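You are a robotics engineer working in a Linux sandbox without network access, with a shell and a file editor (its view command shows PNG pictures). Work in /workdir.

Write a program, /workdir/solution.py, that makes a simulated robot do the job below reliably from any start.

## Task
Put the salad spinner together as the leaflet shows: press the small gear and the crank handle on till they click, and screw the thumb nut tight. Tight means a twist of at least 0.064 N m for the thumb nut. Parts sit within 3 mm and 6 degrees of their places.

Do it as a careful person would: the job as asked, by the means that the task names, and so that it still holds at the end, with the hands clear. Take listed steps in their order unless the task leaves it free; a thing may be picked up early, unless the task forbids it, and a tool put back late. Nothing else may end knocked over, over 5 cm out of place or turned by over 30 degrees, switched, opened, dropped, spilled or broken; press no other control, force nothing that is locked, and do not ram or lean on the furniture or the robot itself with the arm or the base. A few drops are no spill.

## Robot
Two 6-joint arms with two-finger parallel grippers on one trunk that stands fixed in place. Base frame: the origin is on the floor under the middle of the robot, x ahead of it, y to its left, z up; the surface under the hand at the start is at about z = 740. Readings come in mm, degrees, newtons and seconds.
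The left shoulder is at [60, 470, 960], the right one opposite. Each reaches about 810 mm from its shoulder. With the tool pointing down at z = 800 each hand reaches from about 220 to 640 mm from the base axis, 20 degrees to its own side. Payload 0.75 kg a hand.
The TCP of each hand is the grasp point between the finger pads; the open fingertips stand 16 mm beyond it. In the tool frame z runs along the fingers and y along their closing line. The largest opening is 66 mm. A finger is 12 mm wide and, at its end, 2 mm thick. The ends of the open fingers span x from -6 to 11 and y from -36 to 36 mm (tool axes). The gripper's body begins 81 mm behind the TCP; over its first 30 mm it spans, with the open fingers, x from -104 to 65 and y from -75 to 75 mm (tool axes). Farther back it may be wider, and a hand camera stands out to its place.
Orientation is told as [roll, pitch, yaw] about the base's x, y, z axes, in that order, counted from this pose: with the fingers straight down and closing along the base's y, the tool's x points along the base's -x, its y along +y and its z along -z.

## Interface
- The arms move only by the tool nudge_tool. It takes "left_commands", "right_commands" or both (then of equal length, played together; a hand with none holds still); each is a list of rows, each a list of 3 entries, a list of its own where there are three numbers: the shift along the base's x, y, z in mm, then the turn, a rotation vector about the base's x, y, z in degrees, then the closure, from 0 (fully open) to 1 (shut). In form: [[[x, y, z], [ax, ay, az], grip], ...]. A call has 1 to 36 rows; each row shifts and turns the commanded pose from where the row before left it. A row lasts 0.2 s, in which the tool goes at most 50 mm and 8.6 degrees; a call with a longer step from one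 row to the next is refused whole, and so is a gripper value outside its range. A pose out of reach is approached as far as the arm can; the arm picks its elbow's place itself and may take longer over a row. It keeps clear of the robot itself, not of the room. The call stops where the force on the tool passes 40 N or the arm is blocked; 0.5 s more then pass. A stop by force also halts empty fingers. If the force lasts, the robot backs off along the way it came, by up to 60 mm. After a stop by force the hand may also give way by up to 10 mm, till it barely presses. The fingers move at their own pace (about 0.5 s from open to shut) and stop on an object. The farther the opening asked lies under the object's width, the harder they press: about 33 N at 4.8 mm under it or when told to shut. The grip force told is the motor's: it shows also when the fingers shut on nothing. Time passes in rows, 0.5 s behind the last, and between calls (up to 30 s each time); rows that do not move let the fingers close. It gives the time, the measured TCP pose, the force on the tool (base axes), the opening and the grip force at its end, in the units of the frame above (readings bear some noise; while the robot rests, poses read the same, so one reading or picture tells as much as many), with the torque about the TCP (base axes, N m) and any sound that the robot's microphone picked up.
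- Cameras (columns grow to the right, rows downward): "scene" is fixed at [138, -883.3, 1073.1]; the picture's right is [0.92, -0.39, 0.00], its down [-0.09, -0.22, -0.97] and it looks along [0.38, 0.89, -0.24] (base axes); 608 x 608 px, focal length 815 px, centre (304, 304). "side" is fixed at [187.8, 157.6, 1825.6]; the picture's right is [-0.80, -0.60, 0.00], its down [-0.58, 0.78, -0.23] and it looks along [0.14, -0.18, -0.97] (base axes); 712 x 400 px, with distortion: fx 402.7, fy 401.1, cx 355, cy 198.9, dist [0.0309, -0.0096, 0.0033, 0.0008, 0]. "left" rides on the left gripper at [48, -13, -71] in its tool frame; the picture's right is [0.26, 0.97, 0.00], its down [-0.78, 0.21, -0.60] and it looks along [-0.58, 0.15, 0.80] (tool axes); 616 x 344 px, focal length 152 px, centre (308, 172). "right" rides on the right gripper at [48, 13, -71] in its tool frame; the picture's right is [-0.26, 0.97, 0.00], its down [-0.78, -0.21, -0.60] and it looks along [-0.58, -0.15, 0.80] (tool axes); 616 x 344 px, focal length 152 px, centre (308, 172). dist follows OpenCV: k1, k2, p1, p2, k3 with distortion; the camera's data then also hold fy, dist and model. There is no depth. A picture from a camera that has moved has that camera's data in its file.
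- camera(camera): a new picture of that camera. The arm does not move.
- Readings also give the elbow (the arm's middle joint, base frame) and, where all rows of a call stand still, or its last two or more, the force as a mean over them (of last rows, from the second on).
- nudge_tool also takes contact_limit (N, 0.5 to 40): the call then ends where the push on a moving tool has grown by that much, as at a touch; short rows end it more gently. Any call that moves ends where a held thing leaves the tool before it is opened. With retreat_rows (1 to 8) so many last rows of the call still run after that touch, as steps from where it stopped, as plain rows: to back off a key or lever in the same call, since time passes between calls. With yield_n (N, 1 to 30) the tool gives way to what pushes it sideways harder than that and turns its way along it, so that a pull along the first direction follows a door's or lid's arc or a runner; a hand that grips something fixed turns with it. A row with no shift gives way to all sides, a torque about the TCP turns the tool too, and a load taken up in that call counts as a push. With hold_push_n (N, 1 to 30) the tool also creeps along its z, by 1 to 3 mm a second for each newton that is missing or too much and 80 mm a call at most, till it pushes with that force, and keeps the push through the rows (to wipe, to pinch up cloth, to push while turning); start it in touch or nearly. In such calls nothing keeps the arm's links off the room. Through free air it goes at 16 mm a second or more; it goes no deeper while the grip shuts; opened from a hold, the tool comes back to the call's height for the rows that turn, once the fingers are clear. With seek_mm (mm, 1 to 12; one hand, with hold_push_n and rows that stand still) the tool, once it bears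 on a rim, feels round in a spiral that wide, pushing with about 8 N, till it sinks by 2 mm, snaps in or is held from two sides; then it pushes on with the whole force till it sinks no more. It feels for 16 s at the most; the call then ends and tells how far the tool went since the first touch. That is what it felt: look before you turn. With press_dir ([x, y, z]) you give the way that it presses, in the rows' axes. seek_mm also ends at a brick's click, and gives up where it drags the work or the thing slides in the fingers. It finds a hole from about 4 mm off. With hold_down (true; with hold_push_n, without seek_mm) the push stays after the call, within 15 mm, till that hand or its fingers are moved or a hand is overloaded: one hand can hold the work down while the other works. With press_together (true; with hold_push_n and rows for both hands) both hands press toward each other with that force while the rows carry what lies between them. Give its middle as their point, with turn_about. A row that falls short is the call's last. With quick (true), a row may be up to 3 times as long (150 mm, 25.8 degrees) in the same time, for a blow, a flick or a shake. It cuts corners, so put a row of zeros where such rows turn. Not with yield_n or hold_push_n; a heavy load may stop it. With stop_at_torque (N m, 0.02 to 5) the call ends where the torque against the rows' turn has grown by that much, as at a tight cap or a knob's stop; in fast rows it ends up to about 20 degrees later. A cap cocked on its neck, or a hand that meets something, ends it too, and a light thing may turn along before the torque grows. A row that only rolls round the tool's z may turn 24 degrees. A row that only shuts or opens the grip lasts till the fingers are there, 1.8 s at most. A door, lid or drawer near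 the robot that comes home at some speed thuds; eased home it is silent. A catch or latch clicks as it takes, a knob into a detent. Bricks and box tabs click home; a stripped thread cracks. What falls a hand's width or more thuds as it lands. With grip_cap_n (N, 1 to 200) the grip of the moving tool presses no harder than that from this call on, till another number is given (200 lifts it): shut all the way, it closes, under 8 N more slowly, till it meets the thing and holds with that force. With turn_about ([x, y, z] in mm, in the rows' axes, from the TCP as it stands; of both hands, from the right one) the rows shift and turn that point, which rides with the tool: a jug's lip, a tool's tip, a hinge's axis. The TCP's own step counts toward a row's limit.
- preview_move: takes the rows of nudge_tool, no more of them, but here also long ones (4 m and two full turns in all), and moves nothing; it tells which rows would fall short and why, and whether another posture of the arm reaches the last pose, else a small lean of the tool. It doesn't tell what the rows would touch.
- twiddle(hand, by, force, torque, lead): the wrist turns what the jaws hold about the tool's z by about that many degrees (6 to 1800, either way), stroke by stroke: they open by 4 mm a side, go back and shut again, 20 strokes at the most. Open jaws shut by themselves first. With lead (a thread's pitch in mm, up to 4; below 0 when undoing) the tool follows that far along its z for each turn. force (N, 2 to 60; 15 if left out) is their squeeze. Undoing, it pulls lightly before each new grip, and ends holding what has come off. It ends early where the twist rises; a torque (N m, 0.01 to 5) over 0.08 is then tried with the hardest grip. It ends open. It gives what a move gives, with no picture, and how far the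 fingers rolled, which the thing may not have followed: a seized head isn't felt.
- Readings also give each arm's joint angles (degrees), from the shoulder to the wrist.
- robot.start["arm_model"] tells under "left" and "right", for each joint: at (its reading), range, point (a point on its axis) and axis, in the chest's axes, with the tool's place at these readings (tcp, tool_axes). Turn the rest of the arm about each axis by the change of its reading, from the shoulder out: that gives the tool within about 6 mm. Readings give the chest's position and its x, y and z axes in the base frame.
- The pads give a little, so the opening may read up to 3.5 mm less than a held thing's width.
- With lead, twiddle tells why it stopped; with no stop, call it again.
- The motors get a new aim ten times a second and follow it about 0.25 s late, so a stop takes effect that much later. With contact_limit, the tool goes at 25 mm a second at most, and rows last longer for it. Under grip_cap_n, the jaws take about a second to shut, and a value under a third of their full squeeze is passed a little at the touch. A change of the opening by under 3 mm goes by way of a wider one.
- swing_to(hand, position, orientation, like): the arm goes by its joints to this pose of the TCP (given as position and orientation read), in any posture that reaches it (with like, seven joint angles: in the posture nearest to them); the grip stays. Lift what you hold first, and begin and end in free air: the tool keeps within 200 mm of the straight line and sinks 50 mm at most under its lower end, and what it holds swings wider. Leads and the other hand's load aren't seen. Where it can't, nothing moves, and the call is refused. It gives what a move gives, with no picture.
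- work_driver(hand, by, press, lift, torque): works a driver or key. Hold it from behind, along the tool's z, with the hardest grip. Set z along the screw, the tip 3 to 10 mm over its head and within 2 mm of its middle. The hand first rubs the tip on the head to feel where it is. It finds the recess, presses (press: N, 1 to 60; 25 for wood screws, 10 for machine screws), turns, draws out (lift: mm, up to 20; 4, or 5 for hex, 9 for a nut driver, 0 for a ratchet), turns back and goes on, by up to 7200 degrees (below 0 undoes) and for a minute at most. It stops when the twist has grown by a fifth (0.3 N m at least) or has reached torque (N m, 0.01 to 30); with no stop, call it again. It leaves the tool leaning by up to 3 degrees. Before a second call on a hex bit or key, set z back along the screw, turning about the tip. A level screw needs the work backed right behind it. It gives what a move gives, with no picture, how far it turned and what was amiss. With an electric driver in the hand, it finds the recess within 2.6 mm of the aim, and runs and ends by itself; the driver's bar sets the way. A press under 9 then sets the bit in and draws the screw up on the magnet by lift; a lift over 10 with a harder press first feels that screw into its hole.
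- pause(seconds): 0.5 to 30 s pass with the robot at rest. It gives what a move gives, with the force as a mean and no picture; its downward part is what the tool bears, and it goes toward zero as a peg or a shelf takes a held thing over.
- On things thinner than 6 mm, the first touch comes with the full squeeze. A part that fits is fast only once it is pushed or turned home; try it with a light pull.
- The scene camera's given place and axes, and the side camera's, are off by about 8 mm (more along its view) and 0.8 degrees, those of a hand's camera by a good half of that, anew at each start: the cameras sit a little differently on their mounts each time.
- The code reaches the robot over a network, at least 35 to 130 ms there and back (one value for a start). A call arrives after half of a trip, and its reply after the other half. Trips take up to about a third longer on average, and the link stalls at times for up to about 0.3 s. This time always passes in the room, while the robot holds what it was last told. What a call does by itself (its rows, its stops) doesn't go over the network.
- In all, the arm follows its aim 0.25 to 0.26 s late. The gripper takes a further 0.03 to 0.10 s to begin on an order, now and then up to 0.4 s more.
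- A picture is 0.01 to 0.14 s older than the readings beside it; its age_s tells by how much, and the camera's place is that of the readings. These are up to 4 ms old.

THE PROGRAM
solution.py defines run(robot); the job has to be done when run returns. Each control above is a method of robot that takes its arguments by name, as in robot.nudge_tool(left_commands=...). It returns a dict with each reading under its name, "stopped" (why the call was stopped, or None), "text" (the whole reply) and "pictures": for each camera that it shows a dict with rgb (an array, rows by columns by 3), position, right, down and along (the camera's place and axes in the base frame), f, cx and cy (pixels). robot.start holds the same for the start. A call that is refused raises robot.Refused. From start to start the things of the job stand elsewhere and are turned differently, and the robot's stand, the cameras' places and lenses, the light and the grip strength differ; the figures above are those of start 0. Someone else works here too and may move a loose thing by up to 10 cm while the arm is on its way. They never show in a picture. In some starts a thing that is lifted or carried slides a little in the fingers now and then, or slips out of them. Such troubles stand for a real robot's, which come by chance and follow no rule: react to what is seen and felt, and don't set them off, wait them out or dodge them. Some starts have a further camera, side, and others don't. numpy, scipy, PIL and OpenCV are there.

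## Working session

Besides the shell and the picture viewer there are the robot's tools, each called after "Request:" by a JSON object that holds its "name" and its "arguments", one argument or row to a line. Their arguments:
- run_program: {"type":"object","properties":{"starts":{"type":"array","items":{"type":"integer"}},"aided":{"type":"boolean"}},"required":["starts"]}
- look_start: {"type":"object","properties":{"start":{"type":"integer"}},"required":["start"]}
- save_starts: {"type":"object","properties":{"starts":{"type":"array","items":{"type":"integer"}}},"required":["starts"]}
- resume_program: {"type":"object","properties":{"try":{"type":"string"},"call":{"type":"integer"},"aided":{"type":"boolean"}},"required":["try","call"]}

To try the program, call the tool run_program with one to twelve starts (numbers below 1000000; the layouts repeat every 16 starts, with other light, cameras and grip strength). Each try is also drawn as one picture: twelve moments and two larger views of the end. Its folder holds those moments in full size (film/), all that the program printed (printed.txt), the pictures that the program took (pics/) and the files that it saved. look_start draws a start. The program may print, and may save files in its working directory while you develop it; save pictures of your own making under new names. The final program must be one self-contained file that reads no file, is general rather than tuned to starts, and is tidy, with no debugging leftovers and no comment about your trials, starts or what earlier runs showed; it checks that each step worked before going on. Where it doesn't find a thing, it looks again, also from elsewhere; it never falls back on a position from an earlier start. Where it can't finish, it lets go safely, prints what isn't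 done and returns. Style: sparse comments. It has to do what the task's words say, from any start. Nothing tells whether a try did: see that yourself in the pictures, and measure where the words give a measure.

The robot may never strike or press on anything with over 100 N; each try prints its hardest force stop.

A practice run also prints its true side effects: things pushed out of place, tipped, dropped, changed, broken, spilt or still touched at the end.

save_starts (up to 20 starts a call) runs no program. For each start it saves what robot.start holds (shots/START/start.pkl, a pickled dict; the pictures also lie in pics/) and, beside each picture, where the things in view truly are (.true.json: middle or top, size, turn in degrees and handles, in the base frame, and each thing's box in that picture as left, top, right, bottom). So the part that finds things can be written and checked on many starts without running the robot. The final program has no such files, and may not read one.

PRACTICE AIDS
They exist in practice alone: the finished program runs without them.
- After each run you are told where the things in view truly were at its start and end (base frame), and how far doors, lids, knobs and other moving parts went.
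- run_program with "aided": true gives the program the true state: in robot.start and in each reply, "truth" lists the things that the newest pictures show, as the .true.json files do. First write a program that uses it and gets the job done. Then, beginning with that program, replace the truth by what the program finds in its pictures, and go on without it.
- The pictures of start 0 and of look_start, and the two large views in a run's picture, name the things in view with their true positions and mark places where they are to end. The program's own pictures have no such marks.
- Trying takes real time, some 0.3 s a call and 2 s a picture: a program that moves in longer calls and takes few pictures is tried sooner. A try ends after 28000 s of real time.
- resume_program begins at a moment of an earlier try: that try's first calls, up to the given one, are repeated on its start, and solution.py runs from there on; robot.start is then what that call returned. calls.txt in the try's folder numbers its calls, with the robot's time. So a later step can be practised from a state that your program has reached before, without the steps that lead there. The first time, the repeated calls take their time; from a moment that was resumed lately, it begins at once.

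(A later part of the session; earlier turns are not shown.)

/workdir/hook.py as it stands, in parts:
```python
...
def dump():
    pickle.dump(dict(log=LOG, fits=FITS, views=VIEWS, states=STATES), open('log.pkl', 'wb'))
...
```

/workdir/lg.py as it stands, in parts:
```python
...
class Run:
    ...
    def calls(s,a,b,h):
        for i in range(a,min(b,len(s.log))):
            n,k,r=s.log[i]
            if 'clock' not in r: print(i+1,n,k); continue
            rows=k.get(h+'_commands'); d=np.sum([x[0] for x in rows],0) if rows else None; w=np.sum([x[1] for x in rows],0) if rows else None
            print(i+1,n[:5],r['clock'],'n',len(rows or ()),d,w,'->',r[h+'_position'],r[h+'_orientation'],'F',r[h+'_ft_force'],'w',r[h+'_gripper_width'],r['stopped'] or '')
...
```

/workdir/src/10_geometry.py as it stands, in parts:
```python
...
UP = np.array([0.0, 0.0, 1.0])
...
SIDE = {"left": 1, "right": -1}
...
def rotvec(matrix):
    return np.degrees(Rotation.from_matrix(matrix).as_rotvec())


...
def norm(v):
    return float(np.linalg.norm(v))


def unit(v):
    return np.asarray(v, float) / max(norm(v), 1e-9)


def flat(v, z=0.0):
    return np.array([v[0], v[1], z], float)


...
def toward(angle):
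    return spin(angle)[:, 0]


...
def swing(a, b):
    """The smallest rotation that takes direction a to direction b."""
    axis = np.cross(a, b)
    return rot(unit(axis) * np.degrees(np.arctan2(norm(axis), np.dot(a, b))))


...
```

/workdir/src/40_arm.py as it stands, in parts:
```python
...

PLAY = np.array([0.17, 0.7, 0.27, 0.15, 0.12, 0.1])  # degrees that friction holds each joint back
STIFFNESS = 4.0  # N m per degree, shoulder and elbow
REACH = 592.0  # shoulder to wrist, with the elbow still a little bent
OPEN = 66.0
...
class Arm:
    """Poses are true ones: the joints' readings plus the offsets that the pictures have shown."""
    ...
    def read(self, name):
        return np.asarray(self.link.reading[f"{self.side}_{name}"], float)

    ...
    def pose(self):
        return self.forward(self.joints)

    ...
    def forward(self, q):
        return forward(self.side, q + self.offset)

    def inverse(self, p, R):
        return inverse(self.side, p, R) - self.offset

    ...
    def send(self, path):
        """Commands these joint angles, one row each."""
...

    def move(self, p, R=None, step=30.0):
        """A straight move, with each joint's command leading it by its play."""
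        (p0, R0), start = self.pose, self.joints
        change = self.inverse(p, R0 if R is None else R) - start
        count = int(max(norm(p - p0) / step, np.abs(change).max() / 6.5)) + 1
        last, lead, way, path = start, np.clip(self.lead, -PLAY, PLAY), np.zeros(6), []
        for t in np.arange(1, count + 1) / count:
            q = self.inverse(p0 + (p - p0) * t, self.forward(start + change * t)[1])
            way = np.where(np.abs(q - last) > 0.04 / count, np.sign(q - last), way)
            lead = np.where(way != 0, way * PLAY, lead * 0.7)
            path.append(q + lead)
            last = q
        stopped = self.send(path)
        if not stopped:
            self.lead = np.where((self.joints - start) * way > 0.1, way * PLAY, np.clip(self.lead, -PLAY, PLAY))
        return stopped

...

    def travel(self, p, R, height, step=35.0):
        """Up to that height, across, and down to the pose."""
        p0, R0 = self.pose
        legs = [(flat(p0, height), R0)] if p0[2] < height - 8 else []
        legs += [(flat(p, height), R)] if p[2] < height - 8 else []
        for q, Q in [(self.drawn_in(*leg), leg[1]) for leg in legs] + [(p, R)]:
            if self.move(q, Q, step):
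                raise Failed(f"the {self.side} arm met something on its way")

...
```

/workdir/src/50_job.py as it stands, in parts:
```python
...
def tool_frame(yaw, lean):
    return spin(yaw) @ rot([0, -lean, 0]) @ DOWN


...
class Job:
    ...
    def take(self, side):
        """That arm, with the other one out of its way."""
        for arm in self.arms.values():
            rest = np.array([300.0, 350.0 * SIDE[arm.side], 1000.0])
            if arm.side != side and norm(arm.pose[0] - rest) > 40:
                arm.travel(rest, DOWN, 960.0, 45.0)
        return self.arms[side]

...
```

```bash
cd /workdir && cat build.py hook.py lg.py dev.py util.py x1.py x2.py; ls runs; cat runs/010_start4/printed.txt | head -80
```

```text
import sys,glob,pickle,base64
# usage: build.py [exp.py [run tag]]   (no args: final program)
src=''.join(open(f).read() for f in sorted(glob.glob('/workdir/src/*.py')))
if len(sys.argv)>1:
    src+=open('/workdir/hook.py').read()
    blob=None
    if len(sys.argv)>2:
        d=pickle.load(open(glob.glob(f'/workdir/runs/{sys.argv[2]}*/log.pkl')[0],'rb')); b=d['states'][sys.argv[3]]; print('resume at call',pickle.loads(b)['call']); blob=base64.b64encode(b).decode()
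    src+=f'\nSTATE={blob!r}\n'+open(sys.argv[1]).read()
open('/workdir/solution.py','w').write(src); compile(src,'s','exec')


# ================================================================ dev hooks
import pickle, base64, traceback, time
np.set_printoptions(precision=2, suppress=True, linewidth=220)
LOG, FITS, STATES, TRUTH = [], [], {}, {}
_call, _look, _fit = Link.call, Arm.look, fit
KNOWN = ('left_', 'right_', 'chest', 'clock', 'taken', 'stops so far', 'left joints', 'right joints')
def call(self, name, **k):
    r = _call(self, name, **k)
    LOG.append((name, k, {a: b for a, b in r.items() if a != 'pictures'}))
    for t in r.get('truth', []): TRUTH[t['name'].split()[1]] = t
    for l in r['text'].splitlines():
        if not l.startswith(KNOWN): print(f'   [{len(LOG)}] {l[:170]}')
    return r
Link.call = call
_vinit = View.__init__
VIEWS = []
def vinit(self, arm, picture, width):
    _vinit(self, arm, picture, width); self.index = len(VIEWS); self.call = len(LOG)
    VIEWS.append(dict(side=arm.side, call=len(LOG), width=width, picture={**{a: b for a, b in picture.items() if a != 'rgb'}, 'png': cv2.imencode('.png', np.ascontiguousarray(picture['rgb']))[1]}, truth=dict(TRUTH)))
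View.__init__ = vinit
def fit(shape, views, guess, *a, **k):
    r = _fit(shape, views, guess, *a, **k); v = views[0]
    name = next((n for n, s in SHAPES.items() if s is shape), '?')
    FITS.append(dict(view=v.index, name=name, guess=(guess.p, guess.R), args=(a, k), result=(r.p, r.R, r.support, r.count), hidden=v.hidden,
                     arm=(v.arm.offset.copy(), v.arm.lens, v.arm.gain, v.arm.bias), by=traceback.extract_stack()[-2].name, by2=traceback.extract_stack()[-3].name))
    return r
def freeze(o):
    if isinstance(o, Pose): return ('Pose', dict(o.__dict__))
    if isinstance(o, dict): return {a: freeze(b) for a, b in o.items()}
    return o
def thaw(o):
    if isinstance(o, tuple) and len(o) == 2 and isinstance(o[0], str) and o[0] == 'Pose':
        p = Pose([0, 0, 0]); p.__dict__.update(o[1]); return p
    if isinstance(o, dict): return {a: thaw(b) for a, b in o.items()}
    return o
def mark(job, tag):
    STATES[tag] = pickle.dumps(dict(call=len(LOG), job={a: freeze(b) for a, b in job.__dict__.items() if a not in ('link', 'arms', 'calibration', 'views')},
        arms={s: {a: freeze(b) for a, b in m.__dict__.items() if a != 'link'} for s, m in job.arms.items()},
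        sight=[(s[0].side,) + tuple(s[1:]) for s in job.calibration.sightings]))
    print(f'== {tag} at call {len(LOG)} clock {job.link.reading["clock"]} pics {len(VIEWS)}')
def restore(job, blob):
    d = pickle.loads(base64.b64decode(blob)); job.__dict__.update(thaw(d['job']))
    for s, m in job.arms.items(): m.__dict__.update(thaw(d['arms'][s]))
    job.calibration.sightings = [(job.arms[s[0]],) + tuple(s[1:]) for s in d['sight']]
def dump():
    pickle.dump(dict(log=LOG, fits=FITS, views=VIEWS, states=STATES), open('log.pkl', 'wb'))
def tr(name):
    t = TRUTH.get(name)
    return f"true {t['centre'][:2]} z{t['foot_top_z']} yaw{t['yaw']} tilt{t['tilt']}" if t else ''
def ps(p): return f'{p.p} tilt {rotvec(swing(UP, p.R[:, 2]))[:2]} yaw {heading(p.R[:, 0]):.1f} s{p.support:.2f}/{p.count}'
from dev import *
def ori(o): return Rotation.from_euler('xyz',o,degrees=True).as_matrix()@DOWN
class Run:
    def __init__(s,tag):
        s.dir=glob.glob(f'/workdir/runs/{tag}*/')[0]; s.d=pickle.load(open(s.dir+'log.pkl','rb')); s.log=s.d['log']; s.fits=s.d['fits']; s.cache={}
    def view(s,i,arm=None,hidden=()):
        r=s.d['views'][i]; a=FakeArm(r['side'])
        if arm is None: arm=next((f['arm'] for f in s.fits[::-1] if f['view']==i),None) or next(f['arm'] for f in s.fits[::-1] if s.d['views'][f['view']]['side']==r['side'])
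        a.offset,a.lens,a.gain,a.bias=arm
        pic=dict(r['picture']); pic['rgb']=cv2.imdecode(pic['png'],1); v=View(a,pic,r['width']); v.hide(hidden); v.truth=r['truth']; v.call=r['call']; return v
    def calls(s,a,b,h):
        for i in range(a,min(b,len(s.log))):
            n,k,r=s.log[i]
            if 'clock' not in r: print(i+1,n,k); continue
            rows=k.get(h+'_commands'); d=np.sum([x[0] for x in rows],0) if rows else None; w=np.sum([x[1] for x in rows],0) if rows else None
            print(i+1,n[:5],r['clock'],'n',len(rows or ()),d,w,'->',r[h+'_position'],r[h+'_orientation'],'F',r[h+'_ft_force'],'w',r[h+'_gripper_width'],r['stopped'] or '')
    def show(s,sel,n=5,size=380,name='a'):
        ims=[]
        for f in sel:
            v=s.view(f['view'],f['arm'],f['hidden']); p,R,su,c=f['result']
            ims.append(draw(v,SHAPES[f['name']],Pose(p,R),size,text=f"v{f['view']} {f['name']} {f['by']} {su:.2f}/{c}"))
        sheet(ims,n,name)
    def pics(s,idx,n=3,k=1,name='a'):
        sheet([cv2.resize(cv2.imdecode(s.d['views'][i]['picture']['png'],1)[...,::-1],None,fx=k,fy=k,interpolation=cv2.INTER_CUBIC) for i in idx],n,name)
import glob,pickle,json,sys,time
exec(''.join(open(f).read() for f in sorted(glob.glob('/workdir/src/[123]*.py'))))
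from util import load,truth,crop
np.set_printoptions(precision=2,suppress=True,linewidth=200)
class FakeArm:
    def __init__(s,side): s.side=side; s.lens=mount(side); s.gain=np.ones(3); s.bias=np.zeros(3); s.offset=np.zeros(6)
    def forward(s,q): return forward(s.side,q+s.offset)
def start_view(s,h):
    st=load(s); a=FakeArm(h); v=View(a,st['pictures'][h],st[h+'_gripper_width'])
    a.lens=calibrate_lens(h,[v]); v.place(); v.maps={}; a.gain=white_balance(v); v.maps={}
    return v
def views_of(run,start):
    L=pickle.load(open(f'/workdir/runs/{run}/log.pkl','rb')); st=load(start); last=st
    arms={h:FakeArm(h) for h in SIDE}; V={}
    for h in SIDE: V[h]=View(arms[h],st['pictures'][h],st[h+'_gripper_width'])
    for i,(n,k,r) in enumerate(L):
        if 'left_position' in r: last=r
        if n=='camera' and k['camera'] in SIDE:
            h=k['camera']; V[i]=View(arms[h],r['pictures'][h],last[h+'_gripper_width']); V[i].reading=last
    for h in SIDE:
        o=[v for v in V.values() if v.arm.side==h and v.width>60][:4]
        arms[h].lens=calibrate_lens(h,o); V[h].place(); V[h].maps={}; arms[h].gain=white_balance(V[h])
    for v in V.values(): v.place(); v.maps={}
    return V,arms
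def draw(view,shape,pose,size=440,half=None,gam=.8,text=''):
    E=shape.outline(view,pose.p,pose.R,1.5)
    U=np.vstack([e[1] for e in E]) if E else view.pixels(pose.p)[None]
    c=(U.min(0)+U.max(0))/2; half=half or max(np.ptp(U,axis=0).max()*.58,15); k=size/2/half
    o=cv2.warpAffine(np.ascontiguousarray(view.rgb[...,::-1]),np.array([[k,0,size/2-k*c[0]],[0,k,size/2-k*c[1]]]),(size,size),flags=cv2.INTER_CUBIC)
    o=(255*(np.clip(o,0,255)/255)**gam).astype(np.uint8)
    for u in U: cv2.circle(o,tuple(np.rint(((u-c)*k+size/2)*16).astype(int)),12,(255,0,255),-1,cv2.LINE_AA,4)
    if text: cv2.putText(o,text,(3,13),0,.42,(0,255,255),1,cv2.LINE_AA)
    return o
def sheet(ims,n=3,name='a'):
    ims=list(ims)
    while len(ims)%n: ims.append(np.zeros_like(ims[0]))
    cv2.imwrite(f'/workdir/v/{name}.png',np.vstack([np.hstack(ims[i:i+n]) for i in range(0,len(ims),n)]))
import pickle,cv2,numpy as np,json,glob
def load(s): return pickle.load(open(f'/workdir/shots/{s}/start.pkl','rb'))
def truth(s):
    T={}
    for f in glob.glob(f'/workdir/shots/{s}/pics/*.true.json'):
        for t in json.load(open(f))['things']: T[t['name']]=t
    return T
def crop(im,x0,y0,x1,y1,k):
    return cv2.resize(im[y0:y1,x0:x1],None,fx=k,fy=k,interpolation=cv2.INTER_CUBIC)
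def grid(im,x0,y0,x1,y1,k,st=20,gam=.6):
    o=crop(im,x0,y0,x1,y1,k); o=(255*(o/255)**gam).astype(np.uint8)
    for x in range(-(-x0//st)*st,x1,st):
        cv2.putText(o,str(x),(int((x-x0+.5)*k)-10,10),0,.35,(255,0,0),1)
        for y in range(-(-y0//st)*st,y1,st): cv2.circle(o,(int((x-x0+.5)*k),int((y-y0+.5)*k)),1,(0,0,255),-1)
    for y in range(-(-y0//st)*st,y1,st): cv2.putText(o,str(y),(0,int((y-y0+.5)*k)+4),0,.35,(255,0,0),1)
    return o
def run(robot):
    for t in robot.start.get('truth', []): TRUTH[t['name'].split()[1]] = t
    try: go(Job(robot))
    except Exception: traceback.print_exc(file=__import__('sys').stdout)
    dump()
def go(j):
    j.survey()
    for n,p in j.parts.items(): print(n,ps(p),tr(n))
    for a in j.arms.values(): print(a.side,a.offset,a.gain,a.bias)
    mark(j,'survey')
    for name,under,side,zu in (('basket','bowl','left',740),('disc','basket','left',748),('lid','disc','right',806)):
        arm=j.take(side); c=j.parts['bowl'].p
        v=j.look_from(arm,flat(c,j.ceiling+35)); t=detect(v,under,zu,c,60); print('target',ps(t),tr(under))
        lean=j.facing(arm,flat(c,895 if name=='lid' else 870))[1]
        j.pick(arm,name,lean); print('held',lean,arm.width,arm.held.p,ps(arm.part_pose()),tr(name))
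        part=arm.part_pose(); turn=heading(t.p-arm.shoulder)-heading(-arm.pose[1][:,0]) if name!='lid' else heading(arm.shoulder-t.p)-heading(part.R[:,0])
        Q=spin(heading(part.R[:,0])+turn); top=866 if name=='lid' else 836
        p,R=arm.tool_pose(flat(t.p,top),Q); arm.travel(p,R,p[2]+5,25.); j.measure_held(arm); print('held',arm.width,arm.held.p)
        p,R=arm.tool_pose(flat(t.p,top),Q); arm.settle(p,R); print('hover',ps(arm.part_pose()),tr(name))
        z={'basket':775,'disc':822,'lid':850}[name]
        p,R=arm.tool_pose(flat(t.p,z),Q); arm.settle(p,R,step=10.); print('low',ps(arm.part_pose()),tr(name))
        for i in range(30):
            z0=arm.pose[0][2]; z1=arm.push(z0-4,4.,line=(p,R)); print('  push',ps(arm.part_pose())[:50],arm.read('ft_force'),tr(name))
            if z1>z0-2.5: break
        arm.grip(WIDTHS[name]+14); p,R=arm.pose; arm.holds=None; arm.move(p+UP*35,R,10.)
        v=j.look_from(arm,flat(c,j.ceiling+35)); t=detect(v,name,part.p[2]*0+p[2]-arm.held.p[2],c,60); print('after',ps(t),tr(name))
        j.parts[name]=t; j.ceiling=max(j.ceiling,t.p[2]+HEIGHTS[name]+10)
        mark(j,name)
def run(robot):
    j=Job(robot); a=j.take('right'); u=toward(40)
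    def raw(d,n=1,w=(0,0,0)):
        q0=a.joints; p0=a.pose[0]
        j.link.call('nudge_tool',right_commands=[[list(np.array(d)/n),list(np.array(w)/n),0]]*n)
        e=a.pose[0]-p0; return f'({e@u:.1f},{e[2]:.1f}|{(a.joints-q0)[2]:.2f})'
    for r in (450,530,555,575):
        p=flat(a.shoulder+u*r,880); R=tool_frame(40,0)
        a.travel(p-u*15,R,950); a.move(p,R)
        print('r',r,'d',round(a.stretch(*a.pose)),'still',*[raw([0,0,0]) for i in range(3)])
        for name,d in (('out',u*3),('in',-u*3),('down',-UP*6),('up',UP*6)):
            print('  ',name,*[raw(d)+raw([0,0,0])+' ' for i in range(3)],raw([0,0,0],5))
    dump()
002_start13
003_start0
004_start0
005_start0
006_start0
006_start5
007_start0
008_start0
009_start12
009_start13
009_start15
009_start2
010_start4
011_start4
bowl [420.91 -34.25 743.28] tilt [ 0.32 -0.18] yaw -0.0 s0.92/187 true [420.0, -29.0] z[740.0, 826.0] yaw83.0 tilt0
basket [432.61 283.61 744.99] tilt [0.14 0.28] yaw 0.0 s0.99/148 true [429.0, 288.0] z[744.0, 808.0] yaw-89.0 tilt0
disc [587.03 180.69 744.61] tilt [ 0.09 -0.26] yaw -0.0 s1.00/105 true [584.0, 187.0] z[744.0, 788.0] yaw-89.0 tilt0
lid [ 550.48 -315.27  745.84] tilt [0.1  0.37] yaw -90.0 s1.00/158 true [552.0, -310.0] z[744.0, 798.0] yaw-90.0 tilt0
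wheel [ 377.34 -439.6   743.27] tilt [-0.01 -0.02] yaw 148.4 s0.62/103 true [372.0, -429.0] z[744.0, 781.0] yaw149.0 tilt0
gear [ 304.78 -172.99  741.64] tilt [-0.01  0.02] yaw 3.7 s0.73/47 true [306.0, -170.0] z[740.0, 754.0] yaw-55.0 tilt0
nut [ 420.85 -305.51  741.75] tilt [-0.01 -0.02] yaw 0.0 s1.00/23 true [422.0, -301.0] z[744.0, 758.0] yaw-22.0 tilt0
handle [ 334.05 -267.98  742.6 ] tilt [-0.01 -0.01] yaw 0.0 s1.00/27 true [334.0, -263.0] z[744.0, 774.0] yaw-91.0 tilt0
left [ 0.14  0.07 -0.18  1.25 -1.36 -0.38] [1.18 1.14 1.12] [ 0.58 -0.09  0.27]
right [-0.57 -0.1   0.31 -0.22  0.08  1.96] [0.95 0.95 0.96] [-0.17  0.04 -0.22]
== survey at call 25 clock 42.4 pics 10
target [420.17 -33.67 743.29] tilt [-1.21 -1.  ] yaw 0.0 s0.98/199 true [420.0, -29.0] z[740.0, 826.0] yaw83.0 tilt0
held 11 23.7 [ 4.35 -0.21 30.27] [432.81 283.15 767.15] tilt [-0.22  0.04] yaw -0.2 s0.00/0 true [428.0, 288.0] z[767.0, 832.0] yaw-89.0 tilt0
held 23.7 [ 9.68 -0.41 29.47]
hover [417.85 -33.82 834.4 ] tilt [0.33 0.61] yaw -28.1 s0.00/0 true [422.0, -33.0] z[832.0, 901.0] yaw-116.0 tilt2
low [420.44 -33.29 774.28] tilt [-0.43 -0.21] yaw -27.9 s0.00/0 true [424.0, -32.0] z[772.0, 840.0] yaw-116.0 tilt1
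  push [418.84 -34.12 770.66] tilt [-0.16 -0.25] yaw -28. [-8.8 13.4  0.8] true [422.0, -33.0] z[770.0, 836.0] yaw-117.0 tilt1
  push [418.17 -31.6  763.57] tilt [0.62 0.52] yaw -28.6  [  7.7 -11.   -1.3] true [422.0, -31.0] z[761.0, 831.0] yaw-117.0 tilt2
  push [417.33 -29.15 752.75] tilt [0.9  0.48] yaw -28.6  [ 1.3 -2.3  2. ] true [421.0, -29.0] z[750.0, 820.0] yaw-117.0 tilt2
  push [418.9  -33.2  749.05] tilt [0.44 0.28] yaw -28.3  [-12.7  15.1   5.1] true [422.0, -32.0] z[748.0, 815.0] yaw-116.0 tilt1
  push [422.2  -37.83 748.48] tilt [-1.02 -0.77] yaw -28. [ 4.4 -4.6  8.3] true [425.0, -36.0] z[749.0, 813.0] yaw-116.0 tilt0
after [424.48 -39.29 748.83] tilt [1.29 0.35] yaw 0.0 s0.96/183 true [425.0, -36.0] z[749.0, 813.0] yaw-116.0 tilt0
== basket at call 66 clock 95.5 pics 15
target [424.87 -39.37 749.11] tilt [1.26 0.27] yaw 0.0 s0.95/183 true [425.0, -36.0] z[749.0, 813.0] yaw-116.0 tilt0
held 11 10.6 [ 5.6  -0.04 26.96] [585.39 182.25 759.8 ] tilt [0.46 0.2 ] yaw -0.0 s0.00/0 true [584.0, 188.0] z[759.0, 806.0] yaw-89.0 tilt1
held 7.0 [11.38  1.08 51.43]
hover [424.95 -38.76 832.88] tilt [0.23 0.03] yaw -25.6 s0.00/0 true [425.0, -35.0] z[834.0, 878.0] yaw-109.0 tilt0
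low [425.45 -40.53 832.75] tilt [-0.4   0.05] yaw -25.6 s0.00/0 true [425.0, -36.0] z[832.0, 879.0] yaw-109.0 tilt1
  push [425.7  -41.59 842.84] tilt [-0.37 -0.18] yaw -25. [-0.5  0.8 -0.2] true [425.0, -37.0] z[842.0, 889.0] yaw-109.0 tilt1
Traceback (most recent call last):
  File "solution.py", line 898, in run
    try: go(Job(robot))
         ~~^^^^^^^^^^^^
  File "solution.py", line 921, in go
    v=j.look_from(arm,flat(c,j.ceiling+35)); t=detect(v,name,part.p[2]*0+p[2]-arm.held.p[2],c,60); print('after',ps(t),tr(name))
                                                                                                                 ~~^^^
  File "solution.py", line 893, in ps
    def ps(p): return f'{p.p} tilt {rotvec(swing(UP, p.R[:, 2]))[:2]} yaw {heading(p.R[:, 0]):.1f} s{p.support:.2f}/{p.count}'
                         ^^^
AttributeError: 'NoneType' object has no attribute 'p'
```

View /workdir/start0/pics/000_scene.png

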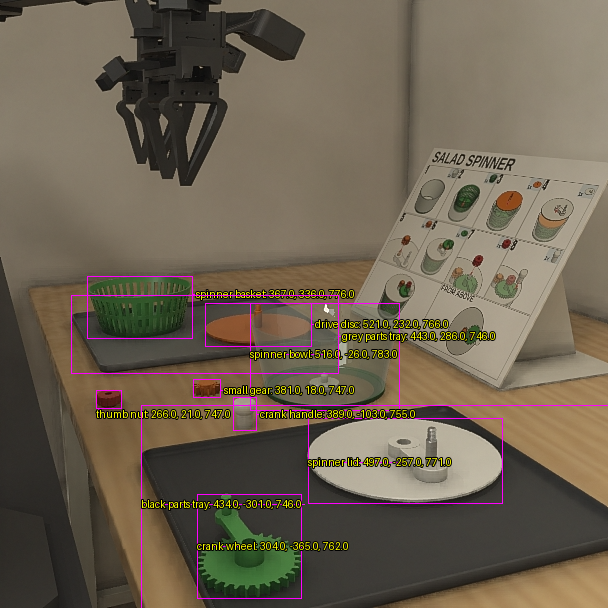

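View /workdir/start0/pics/000_side.png

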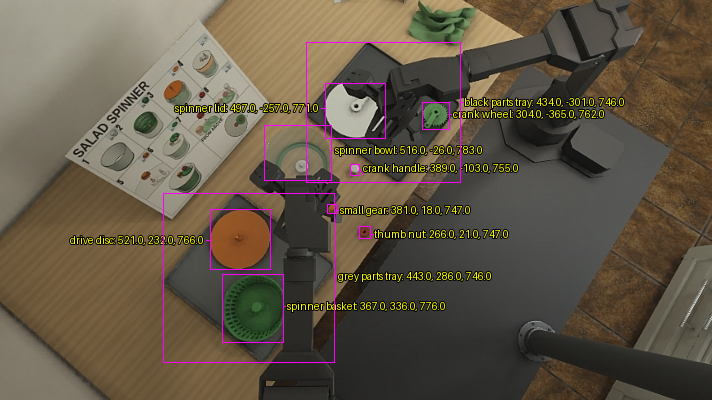

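```bash
cd /workdir && cat runs/011_start4/printed.txt; python3 - <<'E'
from lg import *
r=Run('010')
r.calls(25,100,'left')
E
```

```text
r 450 d 463 still (0.5,0.1|-0.15) (0.2,-0.1|-0.05) (0.1,0.1|-0.03)
   out (3.0,-0.5|-0.83)(0.6,0.0|-0.17)  (2.6,-0.6|-0.70)(0.2,0.0|-0.05)  (3.1,1.0|-0.97)(0.2,0.1|-0.07)  (0.2,0.1|-0.07)
   in (-0.0,-0.1|0.01)(-0.1,-0.1|0.03)  (-3.9,-3.1|0.75)(-0.1,-0.1|0.05)  (-2.6,-3.8|0.72)(-0.3,-0.4|0.13)  (-0.1,0.2|0.03)
   down (-2.2,-4.1|1.02)(-0.1,0.0|0.04)  (1.8,-1.1|0.17)(0.0,0.0|-0.00)  (1.4,-1.0|0.16)(-0.9,-1.0|0.32)  (-0.2,-0.3|0.08)
   up (-1.8,-0.0|-0.08)(-0.1,0.1|0.03)  (-1.4,1.2|-0.27)(-0.2,0.3|-0.06)  (-0.9,1.7|-0.24)(0.1,0.5|-0.07)  (0.4,0.7|-0.08)
r 530 d 542 still (0.4,0.3|-0.21) (0.1,-0.0|-0.03) (0.0,0.0|0.00)
   out (4.3,-0.8|-1.72)(0.2,0.0|-0.07)  (3.2,-0.1|-1.22)(0.1,0.0|-0.06)  (2.3,0.1|-1.18)(0.1,0.1|-0.07)  (0.1,0.0|0.09)
   in (-1.2,-1.6|0.24)(-0.1,-0.1|0.07)  (-3.8,-6.7|1.20)(-0.1,-0.1|0.07)  (-3.6,-3.5|1.11)(0.0,0.1|-0.01)  (-0.1,0.3|0.00)
   down (-0.3,-4.4|0.92)(0.0,0.1|-0.01)  (-0.1,-3.1|0.59)(-0.1,-0.0|0.03)  (0.0,-4.1|0.88)(-0.1,-0.1|0.07)  (-0.1,-0.1|0.03)
   up (-2.1,0.2|-0.00)(0.0,0.3|-0.02)  (-0.1,3.7|-0.66)(0.2,0.4|-0.12)  (0.9,4.5|-0.89)(0.1,0.9|0.03)  (0.3,0.6|-0.03)
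r 555 d 566 still (0.3,0.3|-0.18) (0.1,0.1|-0.05) (0.1,-0.0|-0.07)
   out (2.3,-0.5|-1.34)(0.6,0.5|-0.21)  (3.2,-0.8|-1.69)(0.1,0.2|-0.07)  (2.5,-0.6|-1.58)(0.1,0.2|0.14)  (0.2,0.0|-0.13)
   in (-2.5,-4.1|0.72)(-0.1,-0.2|0.10)  (-2.7,-5.8|0.99)(-0.1,0.0|0.04)  (-4.0,-3.4|1.78)(-0.2,0.0|0.12)  (0.0,0.3|-0.03)
   down (1.0,-2.6|0.66)(-0.0,0.1|-0.01)  (-0.2,-3.5|0.81)(-0.1,-0.1|0.04)  (-0.5,-4.8|0.87)(-0.1,-0.1|0.04)  (-0.1,-0.0|0.07)
   up (-1.5,0.0|0.04)(0.1,0.3|0.11)  (-1.3,3.0|-0.67)(0.2,0.5|0.03)  (-0.8,3.0|-0.41)(0.1,0.4|-0.11)  (0.2,1.0|-0.01)
r 575 d 588 still (0.2,0.1|0.08) (0.1,0.1|-0.12) (0.0,0.0|0.00)
   out (2.3,-0.8|-2.01)(0.1,0.1|-0.13)  (3.2,-0.2|-2.80)(0.1,0.1|-0.15)  (3.2,-0.4|-3.12)(0.1,0.1|-0.11)  (0.1,0.0|-0.08)
   in (-2.9,-8.2|1.52)(-0.1,-0.0|0.07)  (-4.2,-6.6|3.16)(-0.1,-0.1|0.14)  (-2.6,-1.2|2.13)(-0.1,-0.0|0.06)  (-0.0,0.3|-0.04)
   down (0.7,-2.3|0.59)(-0.1,-0.0|0.39)  (-0.5,-6.3|0.94)(-0.0,0.1|-0.01)  (-1.8,-7.3|1.43)(-0.0,0.1|0.24)  (-0.1,0.3|0.01)
   up (-1.0,1.2|-0.18)(0.1,0.4|-0.10)  (-0.7,4.3|-0.54)(0.1,0.5|0.09)  (1.4,8.0|-1.62)(0.1,0.4|-0.11)  (0.3,0.9|-0.09)
26 nudge 50.8 n 0 None None -> [298.3, 358.0, 1019.8] [1.9, -0.8, 0.1] F [2.5, -0.9, 0.7] w 65.8 
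27 nudge 53.8 n 0 None None -> [298.2, 358.2, 1019.8] [1.9, -0.8, 0.1] F [1.9, -2.2, 0.0] w 65.8 
28 nudge 57.0 n 13 [ 123.14 -387.87 -123.93] [ -5.5   -8.24 -54.66] -> [419.4, -28.6, 892.1] [1.0, -9.9, -54.1] F [-7.6, 11.7, -1.2] w 65.8 
29 camera {'camera': 'left'}
30 nudge 60.2 n 12 [ 12.17 321.07  11.23] [-0.49 -0.32 27.67] -> [430.7, 290.6, 902.6] [1.1, -10.2, -26.6] F [7.3, -2.8, -0.5] w 65.8 
31 nudge 61.5 n 3 [ -4.58  -2.27 -92.54] [ 0.73  1.95 -0.8 ] -> [424.1, 289.7, 820.9] [0.7, -9.3, -27.0] F [1.8, 0.0, 2.4] w 65.8 
32 camera {'camera': 'left'}
33 nudge 62.5 n 1 [  4.98   3.07 -28.86] [ 0.15 -0.33  0.06] -> [428.5, 292.3, 790.5] [0.8, -9.1, -27.6] F [-0.3, -1.2, 2.4] w 41.8 
34 nudge 63.3 n 1 [ 5.09 -7.74 13.6 ] [-0.76 -1.53 -0.13] -> [428.4, 289.1, 790.4] [1.1, -9.5, -27.5] F [0.1, -0.4, -6.2] w 41.8 
35 nudge 64.5 n 3 [ -6.27   5.68 -28.42] [0.28 1.74 0.7 ] -> [429.5, 291.0, 774.9] [0.7, -9.8, -26.8] F [1.2, -1.8, 2.6] w 41.8 
36 nudge 65.4 n 1 [-2.29 -2.97 -0.88] [ 0.14 -0.08 -0.38] -> [428.2, 289.5, 774.2] [0.7, -9.8, -26.9] F [1.2, -0.9, 1.6] w 41.8 
37 nudge 66.6 n 2 [0 0 0] [0 0 0] -> [427.7, 289.7, 773.7] [0.8, -9.6, -26.8] F [0.1, 1.1, 6.8] w 23.7 
38 nudge 68.0 n 4 [ 7.07 -2.41 36.99] [-0.75 -1.52  0.21] -> [428.0, 289.7, 796.6] [0.6, -9.4, -26.9] F [-0.1, 0.0, -6.5] w 23.7 
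39 camera {'camera': 'left'}
40 nudge 69.4 n 3 [-0.23  1.93 73.92] [ 0.17 -0.09  0.35] -> [430.2, 290.1, 871.1] [0.7, -9.2, -26.7] F [0.0, -0.2, -5.7] w 23.7 
41 nudge 72.7 n 13 [ -13.02 -313.99  -17.97] [  0.79   0.98 -27.55] -> [420.6, -20.1, 857.8] [1.3, -9.3, -54.0] F [-8.5, 11.3, -1.8] w 23.7 
42 camera {'camera': 'left'}
43 nudge 73.9 n 2 [ 7.34 -6.89  7.71] [0.16 1.1  0.19] -> [426.8, -31.2, 864.5] [0.6, -8.4, -53.9] F [-9.7, 12.7, -1.0] w 23.7 
44 nudge 74.7 n 1 [-1.26  0.68 13.3 ] [-0.86 -0.68 -0.05] -> [425.9, -27.9, 859.5] [0.4, -7.8, -53.8] F [12.0, -16.7, -2.3] w 23.7 
45 nudge 75.7 n 1 [-2.5  -0.77 -5.96] [0.86 0.68 0.02] -> [426.1, -28.3, 866.5] [0.4, -8.0, -53.8] F [-6.1, 8.7, -3.1] w 23.7 
46 nudge 76.5 n 1 [-1.7  -0.13 -3.8 ] [ 0.23  0.19 -0.  ] -> [425.1, -30.0, 870.0] [0.4, -8.3, -53.8] F [0.6, -0.9, 1.1] w 23.7 
47 nudge 77.3 n 1 [ 4.19  1.11 10.74] [-1.13 -0.83  0.11] -> [425.8, -29.6, 867.7] [0.2, -8.3, -53.8] F [8.2, -12.3, -1.5] w 23.7 
48 nudge 78.1 n 1 [-1.32 -0.01 -2.09] [-0.03  0.04 -0.04] -> [424.9, -27.9, 860.1] [0.2, -7.8, -53.8] F [11.6, -16.7, -2.0] w 23.7 
49 nudge 78.9 n 1 [-2.72 -1.68 -6.56] [ 0.86  0.69 -0.06] -> [423.1, -29.5, 864.0] [0.2, -7.9, -53.8] F [-5.7, 7.3, -3.0] w 23.7 
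50 nudge 80.8 n 6 [  3.78   4.22 -62.32] [-0.03 -0.5  -0.26] -> [426.1, -28.3, 813.6] [0.5, -9.0, -53.8] F [2.0, -1.7, 1.7] w 23.7 
51 nudge 81.6 n 1 [-4.4  -3.07 -9.  ] [-0.05  0.05 -0.16] -> [425.0, -28.6, 803.9] [0.4, -9.0, -53.9] F [2.0, -1.8, 2.4] w 23.7 
52 nudge 82.5 n 1 [ 0.76 -1.85  0.97] [ 0.21  0.02 -0.5 ] -> [423.4, -29.6, 800.3] [0.6, -8.8, -54.2] F [-8.8, 13.4, 0.8] w 23.7 
53 nudge 83.3 n 1 [ 2.46  1.16 -2.  ] [0.08 0.38 0.14] -> [423.5, -31.5, 798.5] [0.4, -8.4, -54.8] F [-9.7, 13.3, -0.2] w 23.7 
54 nudge 84.2 n 1 [ 2.24 -1.39 10.36] [-0.73 -0.86  0.14] -> [424.6, -31.3, 800.3] [0.4, -8.5, -54.8] F [2.6, -2.4, -2.0] w 23.7 
55 nudge 85.0 n 1 [-1.89  2.59 -6.81] [0.77 0.56 0.01] -> [423.1, -27.5, 793.2] [0.4, -7.7, -54.6] F [7.7, -11.0, -1.3] w 23.7 
56 nudge 85.8 n 1 [-0.72 -1.42 -8.36] [-0.15 -0.19  0.19] -> [424.4, -29.1, 792.7] [0.4, -8.4, -54.5] F [3.9, -5.2, 0.0] w 23.7 
57 nudge 86.8 n 1 [ -3.31   4.55 -16.47] [ 1.34  0.97 -0.  ] -> [422.2, -25.2, 782.4] [0.6, -7.5, -54.6] F [1.3, -2.3, 2.0] w 23.7 
58 nudge 87.7 n 1 [ 2.47 -5.12 -2.03] [-1.22 -0.46  0.35] -> [423.7, -29.0, 778.7] [0.5, -8.0, -54.3] F [-12.7, 15.1, 5.1] w 23.7 
59 nudge 88.5 n 1 [ 3.53 -1.99  7.69] [-1.15 -0.83 -0.03] -> [425.9, -31.8, 778.6] [0.5, -9.2, -54.3] F [3.9, -5.7, 0.1] w 23.7 
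60 nudge 89.3 n 1 [ -3.92   5.36 -16.23] [1.53 1.12 0.  ] -> [425.9, -31.7, 778.3] [0.5, -9.4, -54.4] F [6.6, -8.5, 11.5] w 23.7 
61 nudge 90.1 n 1 [ 3.13 -7.49 11.78] [-1.71 -1.44 -0.22] -> [426.4, -32.9, 778.1] [0.5, -9.8, -54.3] F [4.4, -4.6, 8.3] w 23.7 
62 nudge 91.8 n 2 [0 0 0] [0 0 0] -> [426.2, -32.6, 778.1] [0.5, -9.7, -54.3] F [-3.0, 4.4, -1.0] w 37.7 
63 nudge 93.2 n 4 [ 1.36 -2.06 43.68] [-0.71 -0.52  0.26] -> [425.8, -31.9, 798.7] [0.5, -9.2, -53.8] F [0.3, -2.0, -4.2] w 37.7 
64 nudge 94.4 n 3 [-7.78 10.96 95.02] [ 0.03 -0.05  0.19] -> [420.5, -24.5, 897.6] [0.5, -9.0, -53.6] F [0.3, -0.8, -3.5] w 65.8 
65 nudge 95.5 n 1 [ 0.34 -2.26  3.12] [-1.29 -2.02 -0.76] -> [422.2, -27.8, 904.8] [1.6, -11.7, -54.7] F [11.0, -15.2, 0.7] w 65.8 
66 camera {'camera': 'left'}
67 nudge 96.5 n 1 [ 2.54  2.68 -1.13] [-0.3   0.7   1.04] -> [422.9, -26.6, 904.8] [0.8, -11.6, -53.8] F [0.3, -1.5, -3.6] w 65.8 
68 camera {'camera': 'left'}
69 nudge 98.9 n 8 [162.48 216.01 -22.35] [ 2.48  1.9  25.14] -> [585.5, 194.8, 897.6] [1.4, -10.1, -28.1] F [-11.9, 6.9, -2.0] w 65.8 
70 nudge 100.2 n 3 [ -4.47  -9.78 -84.07] [-0.07  1.02 -0.94] -> [582.1, 181.5, 818.0] [1.1, -9.7, -29.3] F [1.9, -0.6, 1.6] w 65.8 
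71 camera {'camera': 'left'}
72 nudge 101.4 n 2 [  3.97  10.46 -29.45] [0.17 0.1  0.82] -> [583.9, 188.1, 789.5] [1.0, -9.4, -28.7] F [0.9, -1.1, 2.5] w 28.5 
73 nudge 102.6 n 3 [  0.08  -0.31 -18.97] [ 0.11 -0.21 -0.28] -> [583.8, 188.9, 770.7] [1.0, -9.1, -28.7] F [-2.7, 1.5, 2.4] w 28.5 
74 nudge 103.4 n 1 [ 2.56 -1.63  2.61] [-0.18 -0.24  0.05] -> [584.6, 188.6, 769.7] [1.0, -9.3, -28.7] F [-6.0, 3.7, 2.8] w 28.5 
75 nudge 104.6 n 2 [0 0 0] [0 0 0] -> [585.4, 188.2, 769.8] [1.0, -9.4, -28.7] F [-11.8, 5.5, 1.8] w 10.6 
76 nudge 106.0 n 4 [ 3.66 -2.17 39.59] [-0.72 -1.2   0.13] -> [583.9, 189.2, 786.3] [1.1, -8.7, -28.7] F [-0.6, -0.3, -5.7] w 10.6 
77 camera {'camera': 'left'}
78 nudge 107.8 n 4 [-0.9   0.81 81.22] [ 0.08 -0.05  0.21] -> [586.6, 187.4, 868.2] [1.1, -8.7, -28.5] F [1.2, 0.2, -5.3] w 10.6 
79 nudge 110.7 n 11 [-163.68 -220.01  -20.68] [  0.2    1.09 -25.85] -> [426.2, -34.3, 865.3] [0.9, -9.6, -54.8] F [-9.5, 12.5, -2.1] w 7.0 
80 camera {'camera': 'left'}
81 nudge 111.9 n 1 [ 3.75  4.03 34.14] [-1.92 -0.34  1.34] -> [430.2, -29.4, 878.2] [0.1, -9.5, -53.3] F [1.4, -2.7, -4.0] w 7.0 
82 nudge 112.8 n 1 [-5.96 -5.56  9.33] [-0.99 -0.75 -1.09] -> [425.2, -35.1, 891.6] [0.0, -10.9, -53.9] F [11.2, -15.4, -0.8] w 7.0 
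83 nudge 113.6 n 1 [ 4.48  4.98 -4.27] [-0.02  0.04  0.3 ] -> [427.9, -30.0, 889.6] [0.1, -11.1, -53.9] F [12.4, -15.5, -0.4] w 7.0 
84 nudge 114.5 n 1 [ -3.74  -3.13 -14.41] [ 1.04  0.43 -0.13] -> [427.0, -31.9, 889.8] [0.0, -11.4, -53.8] F [-4.0, 5.3, -1.2] w 7.0 
85 nudge 115.4 n 1 [-0.24 -0.25 -2.42] [ 0.78  0.46 -0.06] -> [426.9, -31.8, 890.0] [0.2, -10.6, -53.8] F [-8.1, 11.7, -2.2] w 7.0 
86 nudge 116.4 n 1 [-0.38  0.58 -5.61] [0.22 0.21 0.04] -> [427.7, -32.8, 887.0] [0.2, -10.8, -53.7] F [-5.4, 7.7, -1.3] w 7.0 
87 nudge 117.3 n 1 [ 0.44 -0.65 15.57] [-1.15 -0.8   0.06] -> [426.9, -31.8, 884.3] [0.2, -10.3, -53.7] F [10.9, -13.4, -1.5] w 7.0 
88 nudge 118.4 n 2 [ -0.15  -0.48 -10.91] [-0.35  0.15 -0.24] -> [426.3, -33.1, 876.1] [0.0, -10.5, -53.9] F [8.9, -12.8, -0.6] w 7.0 
89 nudge 119.4 n 1 [ 2.08  2.08 -2.72] [ 0.03 -0.03  0.16] -> [425.5, -30.5, 867.8] [-0.2, -10.0, -53.9] F [6.0, -8.5, -2.8] w 7.0 
90 nudge 120.2 n 1 [ 0.05 -1.16 -6.54] [0.85 0.7  0.2 ] -> [427.2, -32.5, 877.2] [-0.2, -10.7, -53.6] F [-8.4, 11.9, -2.0] w 7.0 
91 nudge 121.1 n 1 [-0.19 -0.79  8.34] [-0.89 -0.65 -0.09] -> [427.9, -33.5, 881.8] [-0.2, -11.1, -53.6] F [1.3, -2.4, 0.3] w 7.0 
92 nudge 122.0 n 1 [-1.36  1.12 -8.5 ] [ 0.02 -0.02 -0.23] -> [426.3, -31.8, 863.9] [-0.2, -10.5, -53.6] F [10.2, -14.7, -0.9] w 7.0 
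93 nudge 122.8 n 1 [-0.4   0.42 -2.69] [0.87 0.68 0.22] -> [425.8, -30.4, 863.8] [-0.2, -10.0, -53.6] F [-3.4, 3.9, -3.2] w 7.0 
94 nudge 123.7 n 1 [ 0.95 -1.86  9.6 ] [-0.    0.    0.06] -> [427.4, -33.0, 884.1] [-0.2, -10.8, -53.6] F [-8.3, 11.8, -2.4] w 7.0 
95 nudge 124.5 n 1 [-1.72 -0.02  2.64] [ 0.17 -0.41 -0.58] -> [426.7, -32.9, 887.3] [0.0, -10.6, -53.8] F [-6.9, 8.9, -2.7] w 7.0 
96 nudge 125.4 n 1 [0.91 1.89 1.96] [0.22 0.16 0.19] -> [426.4, -32.6, 887.7] [0.0, -10.5, -53.9] F [-1.3, 1.4, 0.2] w 7.0 
97 nudge 126.2 n 1 [ 0.06 -1.89  5.11] [-0.48 -0.05  0.04] -> [427.5, -34.1, 894.2] [0.0, -10.9, -53.9] F [-0.5, 0.8, -0.2] w 7.0 
98 nudge 127.4 n 2 [0 0 0] [0 0 0] -> [427.7, -34.7, 895.5] [0.0, -11.0, -53.9] F [-7.2, 10.3, -0.5] w 24.8 
99 nudge 128.8 n 4 [-2.42  3.39 37.86] [-0.36 -0.21  0.26] -> [424.8, -31.0, 923.0] [0.0, -10.3, -53.9] F [4.1, -4.0, -1.0] w 24.8 
100 nudge 130.2 n 3 [ -3.4    3.45 -22.23] [ 0.01 -1.61 -0.16] -> [420.7, -27.2, 897.4] [1.2, -10.8, -54.1] F [11.5, -15.4, 0.3] w 66.3 
```

```bash
cd /workdir && python3 - <<'E'
s=open('src/40_arm.py').read()
a=s.index('    def move(self'); b=s.index('    def travel(self')
s=s[:a]+'''    def play(self):
        """How many degrees friction holds each joint behind its command."""
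        p, R = self.pose
        return np.array([0.15, 0.13 + 0.0016 * norm(flat(p - 200 * R[:, 2] - self.shoulder)), 0.38, 0.1, 0.17, 0.1])

    def move(self, p, R, step=30.0):
        """A straight move, with each joint's command leading it by its play."""
        p0, start, play = self.pose[0], self.joints, self.play()
        change = self.inverse(p, R) - start
        count = int(max(norm(p - p0) / step, np.abs(change).max() / 6.5)) + 1
        last, lead, way, path = start, np.clip(self.lead, -play, play), np.zeros(6), []
        for t in np.arange(1, count + 1) / count:
            q = self.inverse(p0 + (p - p0) * t, self.forward(start + change * t)[1])
            way = np.where(np.abs(q - last) > 0.04 / count, np.sign(q - last), way)
            lead = np.where(way != 0, way * play, lead * 0.8)
            path.append(q + lead)
            last = q
        stopped = self.send(path)
        if not stopped:
            play = self.play()
            moved = ((self.joints - start) * way > 0.1) | (np.abs(change) > 2)
            self.lead = np.where(moved, way * play, np.clip(self.lead, -play, play))
        return stopped

    def aimed(self, p, drop=0.0):
        """The pose in which the wrist has only sunk by drop, and has swung the tool over p."""
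        p0, R0 = self.pose
        wrist = p0 - 200 * R0[:, 2] - drop * UP
        along = flat(p - wrist, -np.sqrt(200 ** 2 - norm(flat(p - wrist)) ** 2)) / 200
        return wrist + 200 * along, swing(R0[:, 2], along) @ R0

    def lower(self, p, R, tolerance=0.4):
        """Comes down on the pose, so that the big joints don't reverse; the wrist takes out what is left."""
        for _ in range(5):
            gap = self.pose[0][2] - p[2]
            if gap < 1.2:
                break
            self.move(p + UP * 0.4 * gap * (gap > 7), R, 12.0)
        for _ in range(4):
            miss = norm(flat(self.pose[0] - p))
            if miss < tolerance:
                break
            self.move(*(self.aimed(p) if miss < 3 else (flat(p, self.pose[0][2]), R)))

'''+s[b:]
s=s.replace('''PLAY = np.array([0.17, 0.7, 0.27, 0.15, 0.12, 0.1])  # degrees that friction holds each joint back
''','').replace('REACH = 592.0','REACH = 585.0')
open('src/40_arm.py','w').write(s)
E
cat > x3.py <<'E'
def run(robot):
    j=Job(robot); rng=np.random.default_rng(1)
    _move=Arm.move; T=[None]
    def move(self,p,R,step=30.):
        r=_move(self,p,R,step)
        if T[0] is not None:
            e=self.pose[0]-p; u=unit(flat(p-self.shoulder)); print(f' ({e@u:.1f},{e@np.cross(UP,u):.1f},{e[2]:.1f})',end='')
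        return r
    Arm.move=move
    for side in ('right','left'):
        a=j.take(side)
        for d,lean,z in ((480,0,870),(520,0,880),(545,8,870),(555,0,880),(565,0,880),(565,15,870),(575,0,880),(575,20,875),(583,0,880)):
            yaw=-SIDE[side]*rng.uniform(45,60); R=tool_frame(yaw,lean); h=z-200*R[2,2]-960
            p=flat(a.shoulder+toward(yaw)*(np.sqrt(d*d-h*h)+200*np.sin(np.radians(lean))),z)
            a.move(p+rng.uniform(-60,10)*toward(yaw)+rng.uniform(-80,80)*toward(yaw+90)+UP*30-toward(yaw)*20,R)
            print(side,d,lean,end=':'); T[0]=1
            a.move(p+UP*25,R); print(' |',end=''); a.lower(p,R); print(' |',end='')
            for i in range(4): a.move(*a.aimed(p,2.5))
            T[0]=None; print(' tilt %.1f'%norm(rotvec(a.pose[1]@R.T)))
    dump()
E
python3 build.py x3.py
```

```text
(no output)
```

Request:
{"name": "run_program", "arguments": {
  "starts": [4]
}}

```text
start 4: the program ran to its end; ended at 210 s after 215 calls; force stops 0; side effects: none; picture: runs/012_start4/film.png
truly, at the start (base frame, mm): spinner bowl middle [420.0, -29.0, 783.0], turned 83.0 degrees; spinner basket middle [429.0, 288.0, 776.0], turned -89.0 degrees; drive disc middle [584.0, 187.0, 766.0], turned -89.0 degrees; spinner lid middle [552.0, -310.0, 771.0], turned -90.0 degrees; crank wheel middle [372.0, -429.0, 762.0], turned 149.0 degrees; small gear middle [306.0, -170.0, 747.0], turned -55.0 degrees; thumb nut middle [422.0, -301.0, 751.0], turned -22.0 degrees; crank handle middle [334.0, -263.0, 759.0], turned -91.0 degrees; black parts tray middle [490.0, -355.0, 746.0], turned -90.0 degrees; grey parts tray middle [505.0, 240.0, 746.0], turned -89.0 degrees; green napkin middle [497.0, -686.0, 758.0]
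truly, at the end (base frame, mm): spinner bowl middle [420.0, -29.0, 783.0], turned 83.0 degrees; spinner basket middle [429.0, 288.0, 776.0], turned -89.0 degrees; drive disc middle [584.0, 187.0, 766.0], turned -89.0 degrees; spinner lid middle [552.0, -310.0, 771.0], turned -90.0 degrees; crank wheel middle [372.0, -429.0, 762.0], turned 149.0 degrees; small gear middle [306.0, -170.0, 747.0], turned -55.0 degrees; thumb nut middle [422.0, -301.0, 751.0], turned -22.0 degrees; crank handle middle [334.0, -263.0, 759.0], turned -91.0 degrees; grey parts tray middle [505.0, 240.0, 746.0], turned -89.0 degrees; black parts tray middle [490.0, -355.0, 746.0], turned -90.0 degrees; spinner leaflet middle [810.0, -54.0, 873.0], turned -86.0 degrees
0.2,0.1,1.6) tilt 0.7
right 565 15: (-2.1,0.0,-4.8) | (1.2,0.5,0.8) (0.7,0.2,1.0) (0.3,0.7,0.0) (-2.2,-1.6,-3.0) (1.6,0.4,-0.5) (-0.4,-0.2,-0.3) (-0.9,0.6,-0.1) | (-1.0,-0.0,-2.9) (-0.6,-0.1,-2.8) (0.4,0.1,2.3) (-0.5,-0.1,-0.9) tilt 0.2
right 575 0: (1.1,-0.9,-5.2) | (0.6,1.4,0.8) (0.9,-0.6,2.4) (-0.5,0.2,-0.8) (-1.3,0.0,-3.4) (0.2,-0.2,0.5) | (-0.0,1.3,-2.8) (1.1,0.1,1.8) (-1.8,-0.0,-3.5) (-1.2,-0.1,0.1) tilt 1.0
right 575 20: (2.5,-5.8,-2.1) | (2.1,3.4,3.9) (-2.0,-0.9,-3.2) (-0.2,1.2,-1.3) (-0.2,-0.3,-1.3) | (0.4,1.6,-0.9) (-0.3,-1.2,-0.4) (-1.7,0.1,-2.4) (0.3,0.3,0.5) tilt 0.8
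right 583 0: (-1.2,-1.4,-4.4) | (1.1,-1.5,5.0) (-0.2,1.7,0.4) (-0.6,0.9,-1.8) (-0.8,-0.1,-0.2) (-0.7,-0.2,0.2) (0.7,-0.2,2.0) (0.3,-0.2,1.4) | (2.3,-0.1,-2.1) (-0.9,-0.2,-1.6) (-0.6,-0.9,-1.2) (-1.0,-0.3,-0.9) tilt 0.4
left 480 0: (-0.9,1.5,-3.3) | (0.0,1.5,1.7) (-0.5,0.6,-0.7) (-0.4,-0.4,-0.7) (0.5,-0.7,0.2) (0.6,-0.1,-0.2) (-0.1,-0.2,0.1) | (-0.5,0.6,-0.7) (0.7,-0.3,0.1) (0.2,0.3,0.8) (-0.7,-0.6,-0.5) tilt 0.5
left 520 0: (-1.4,-0.8,-2.7) | (0.4,-0.1,1.1) (0.4,0.0,-0.5) (-0.4,-0.1,0.0) | (0.3,0.7,0.0) (-0.0,0.1,-0.3) (0.7,-0.7,-1.6) (0.0,-0.2,1.2) tilt 0.2
left 545 8: (-0.7,-1.7,-1.6) | (0.2,1.0,0.3) (-1.0,1.0,0.0) (-0.2,0.2,-1.6) | (-0.3,0.1,-1.0) (-0.3,0.5,-0.1) (0.7,-0.7,0.7) (0.4,0.5,-0.3) tilt 0.5
left 555 0: (-3.7,-1.2,-3.9) | (-0.5,-0.5,0.1) (-0.1,0.9,0.2) (0.4,0.7,0.5) (-1.9,-0.1,-1.7) (-0.3,-0.2,1.0) | (2.3,-0.4,0.8) (0.4,0.5,-0.3) (-0.4,-0.1,-0.4) (-0.3,-0.4,0.5) tilt 0.6
left 565 0: (-1.3,-4.0,-2.9) | (-0.9,1.5,-0.2) (0.6,0.6,0.2) (-0.3,-0.6,-0.8) (0.4,0.5,-0.4) (0.2,-0.5,-0.5) (-0.9,-0.2,-0.1) (1.0,0.9,0.1) | (-1.4,0.3,-0.6) (-1.0,0.4,-2.4) (-1.0,0.6,1.9) (0.9,0.3,1.1) tilt 0.7
left 565 15: (-0.8,1.7,-4.6) | (-0.5,-1.7,1.2) (0.8,-0.3,0.6) (-1.1,0.9,-2.2) (-0.9,0.3,-0.2) (-0.4,-0.1,0.1) (1.5,-0.4,0.5) (1.3,0.6,0.4) | (-1.1,-0.1,-1.6) (-1.6,-0.1,-3.9) (-0.6,-0.3,0.9) (0.3,-0.1,0.5) tilt 0.4
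left 575 0: (-1.1,-4.0,-3.8) | (-0.0,1.4,-1.4) (1.4,-1.7,3.1) (-0.7,-0.4,-0.6) (-0.6,-0.0,-0.4) (-0.6,0.0,0.2) (1.5,0.1,-0.2) (-0.7,0.2,0.2) | (-0.6,-0.2,-1.6) (0.4,1.3,0.5) (0.1,1.2,-1.0) (-0.7,-0.6,0.2) tilt 0.6
left 575 20: (1.1,-2.9,-2.5) | (1.5,2.1,-0.4) (-0.4,-0.7,3.1) (0.1,-1.5,-3.2) (-2.1,0.4,-4.9) (-0.2,0.6,-0.1) (0.0,0.7,0.0) (0.0,0.7,0.0) | (-1.7,-1.2,-3.1) (-1.5,1.4,1.1) (-0.1,0.1,0.3) (0.6,0.1,1.3) tilt 0.8
left 583 0: (-0.6,-0.4,-4.5) | (0.1,0.1,1.9) (1.1,0.3,0.4) (0.5,-0.3,3.2) (0.0,-0.3,-2.4) | (-1.1,-0.2,-2.6) (-0.7,-0.2,1.1) (0.3,1.0,-0.5) (0.1,-0.9,-1.5) tilt 0.4
```

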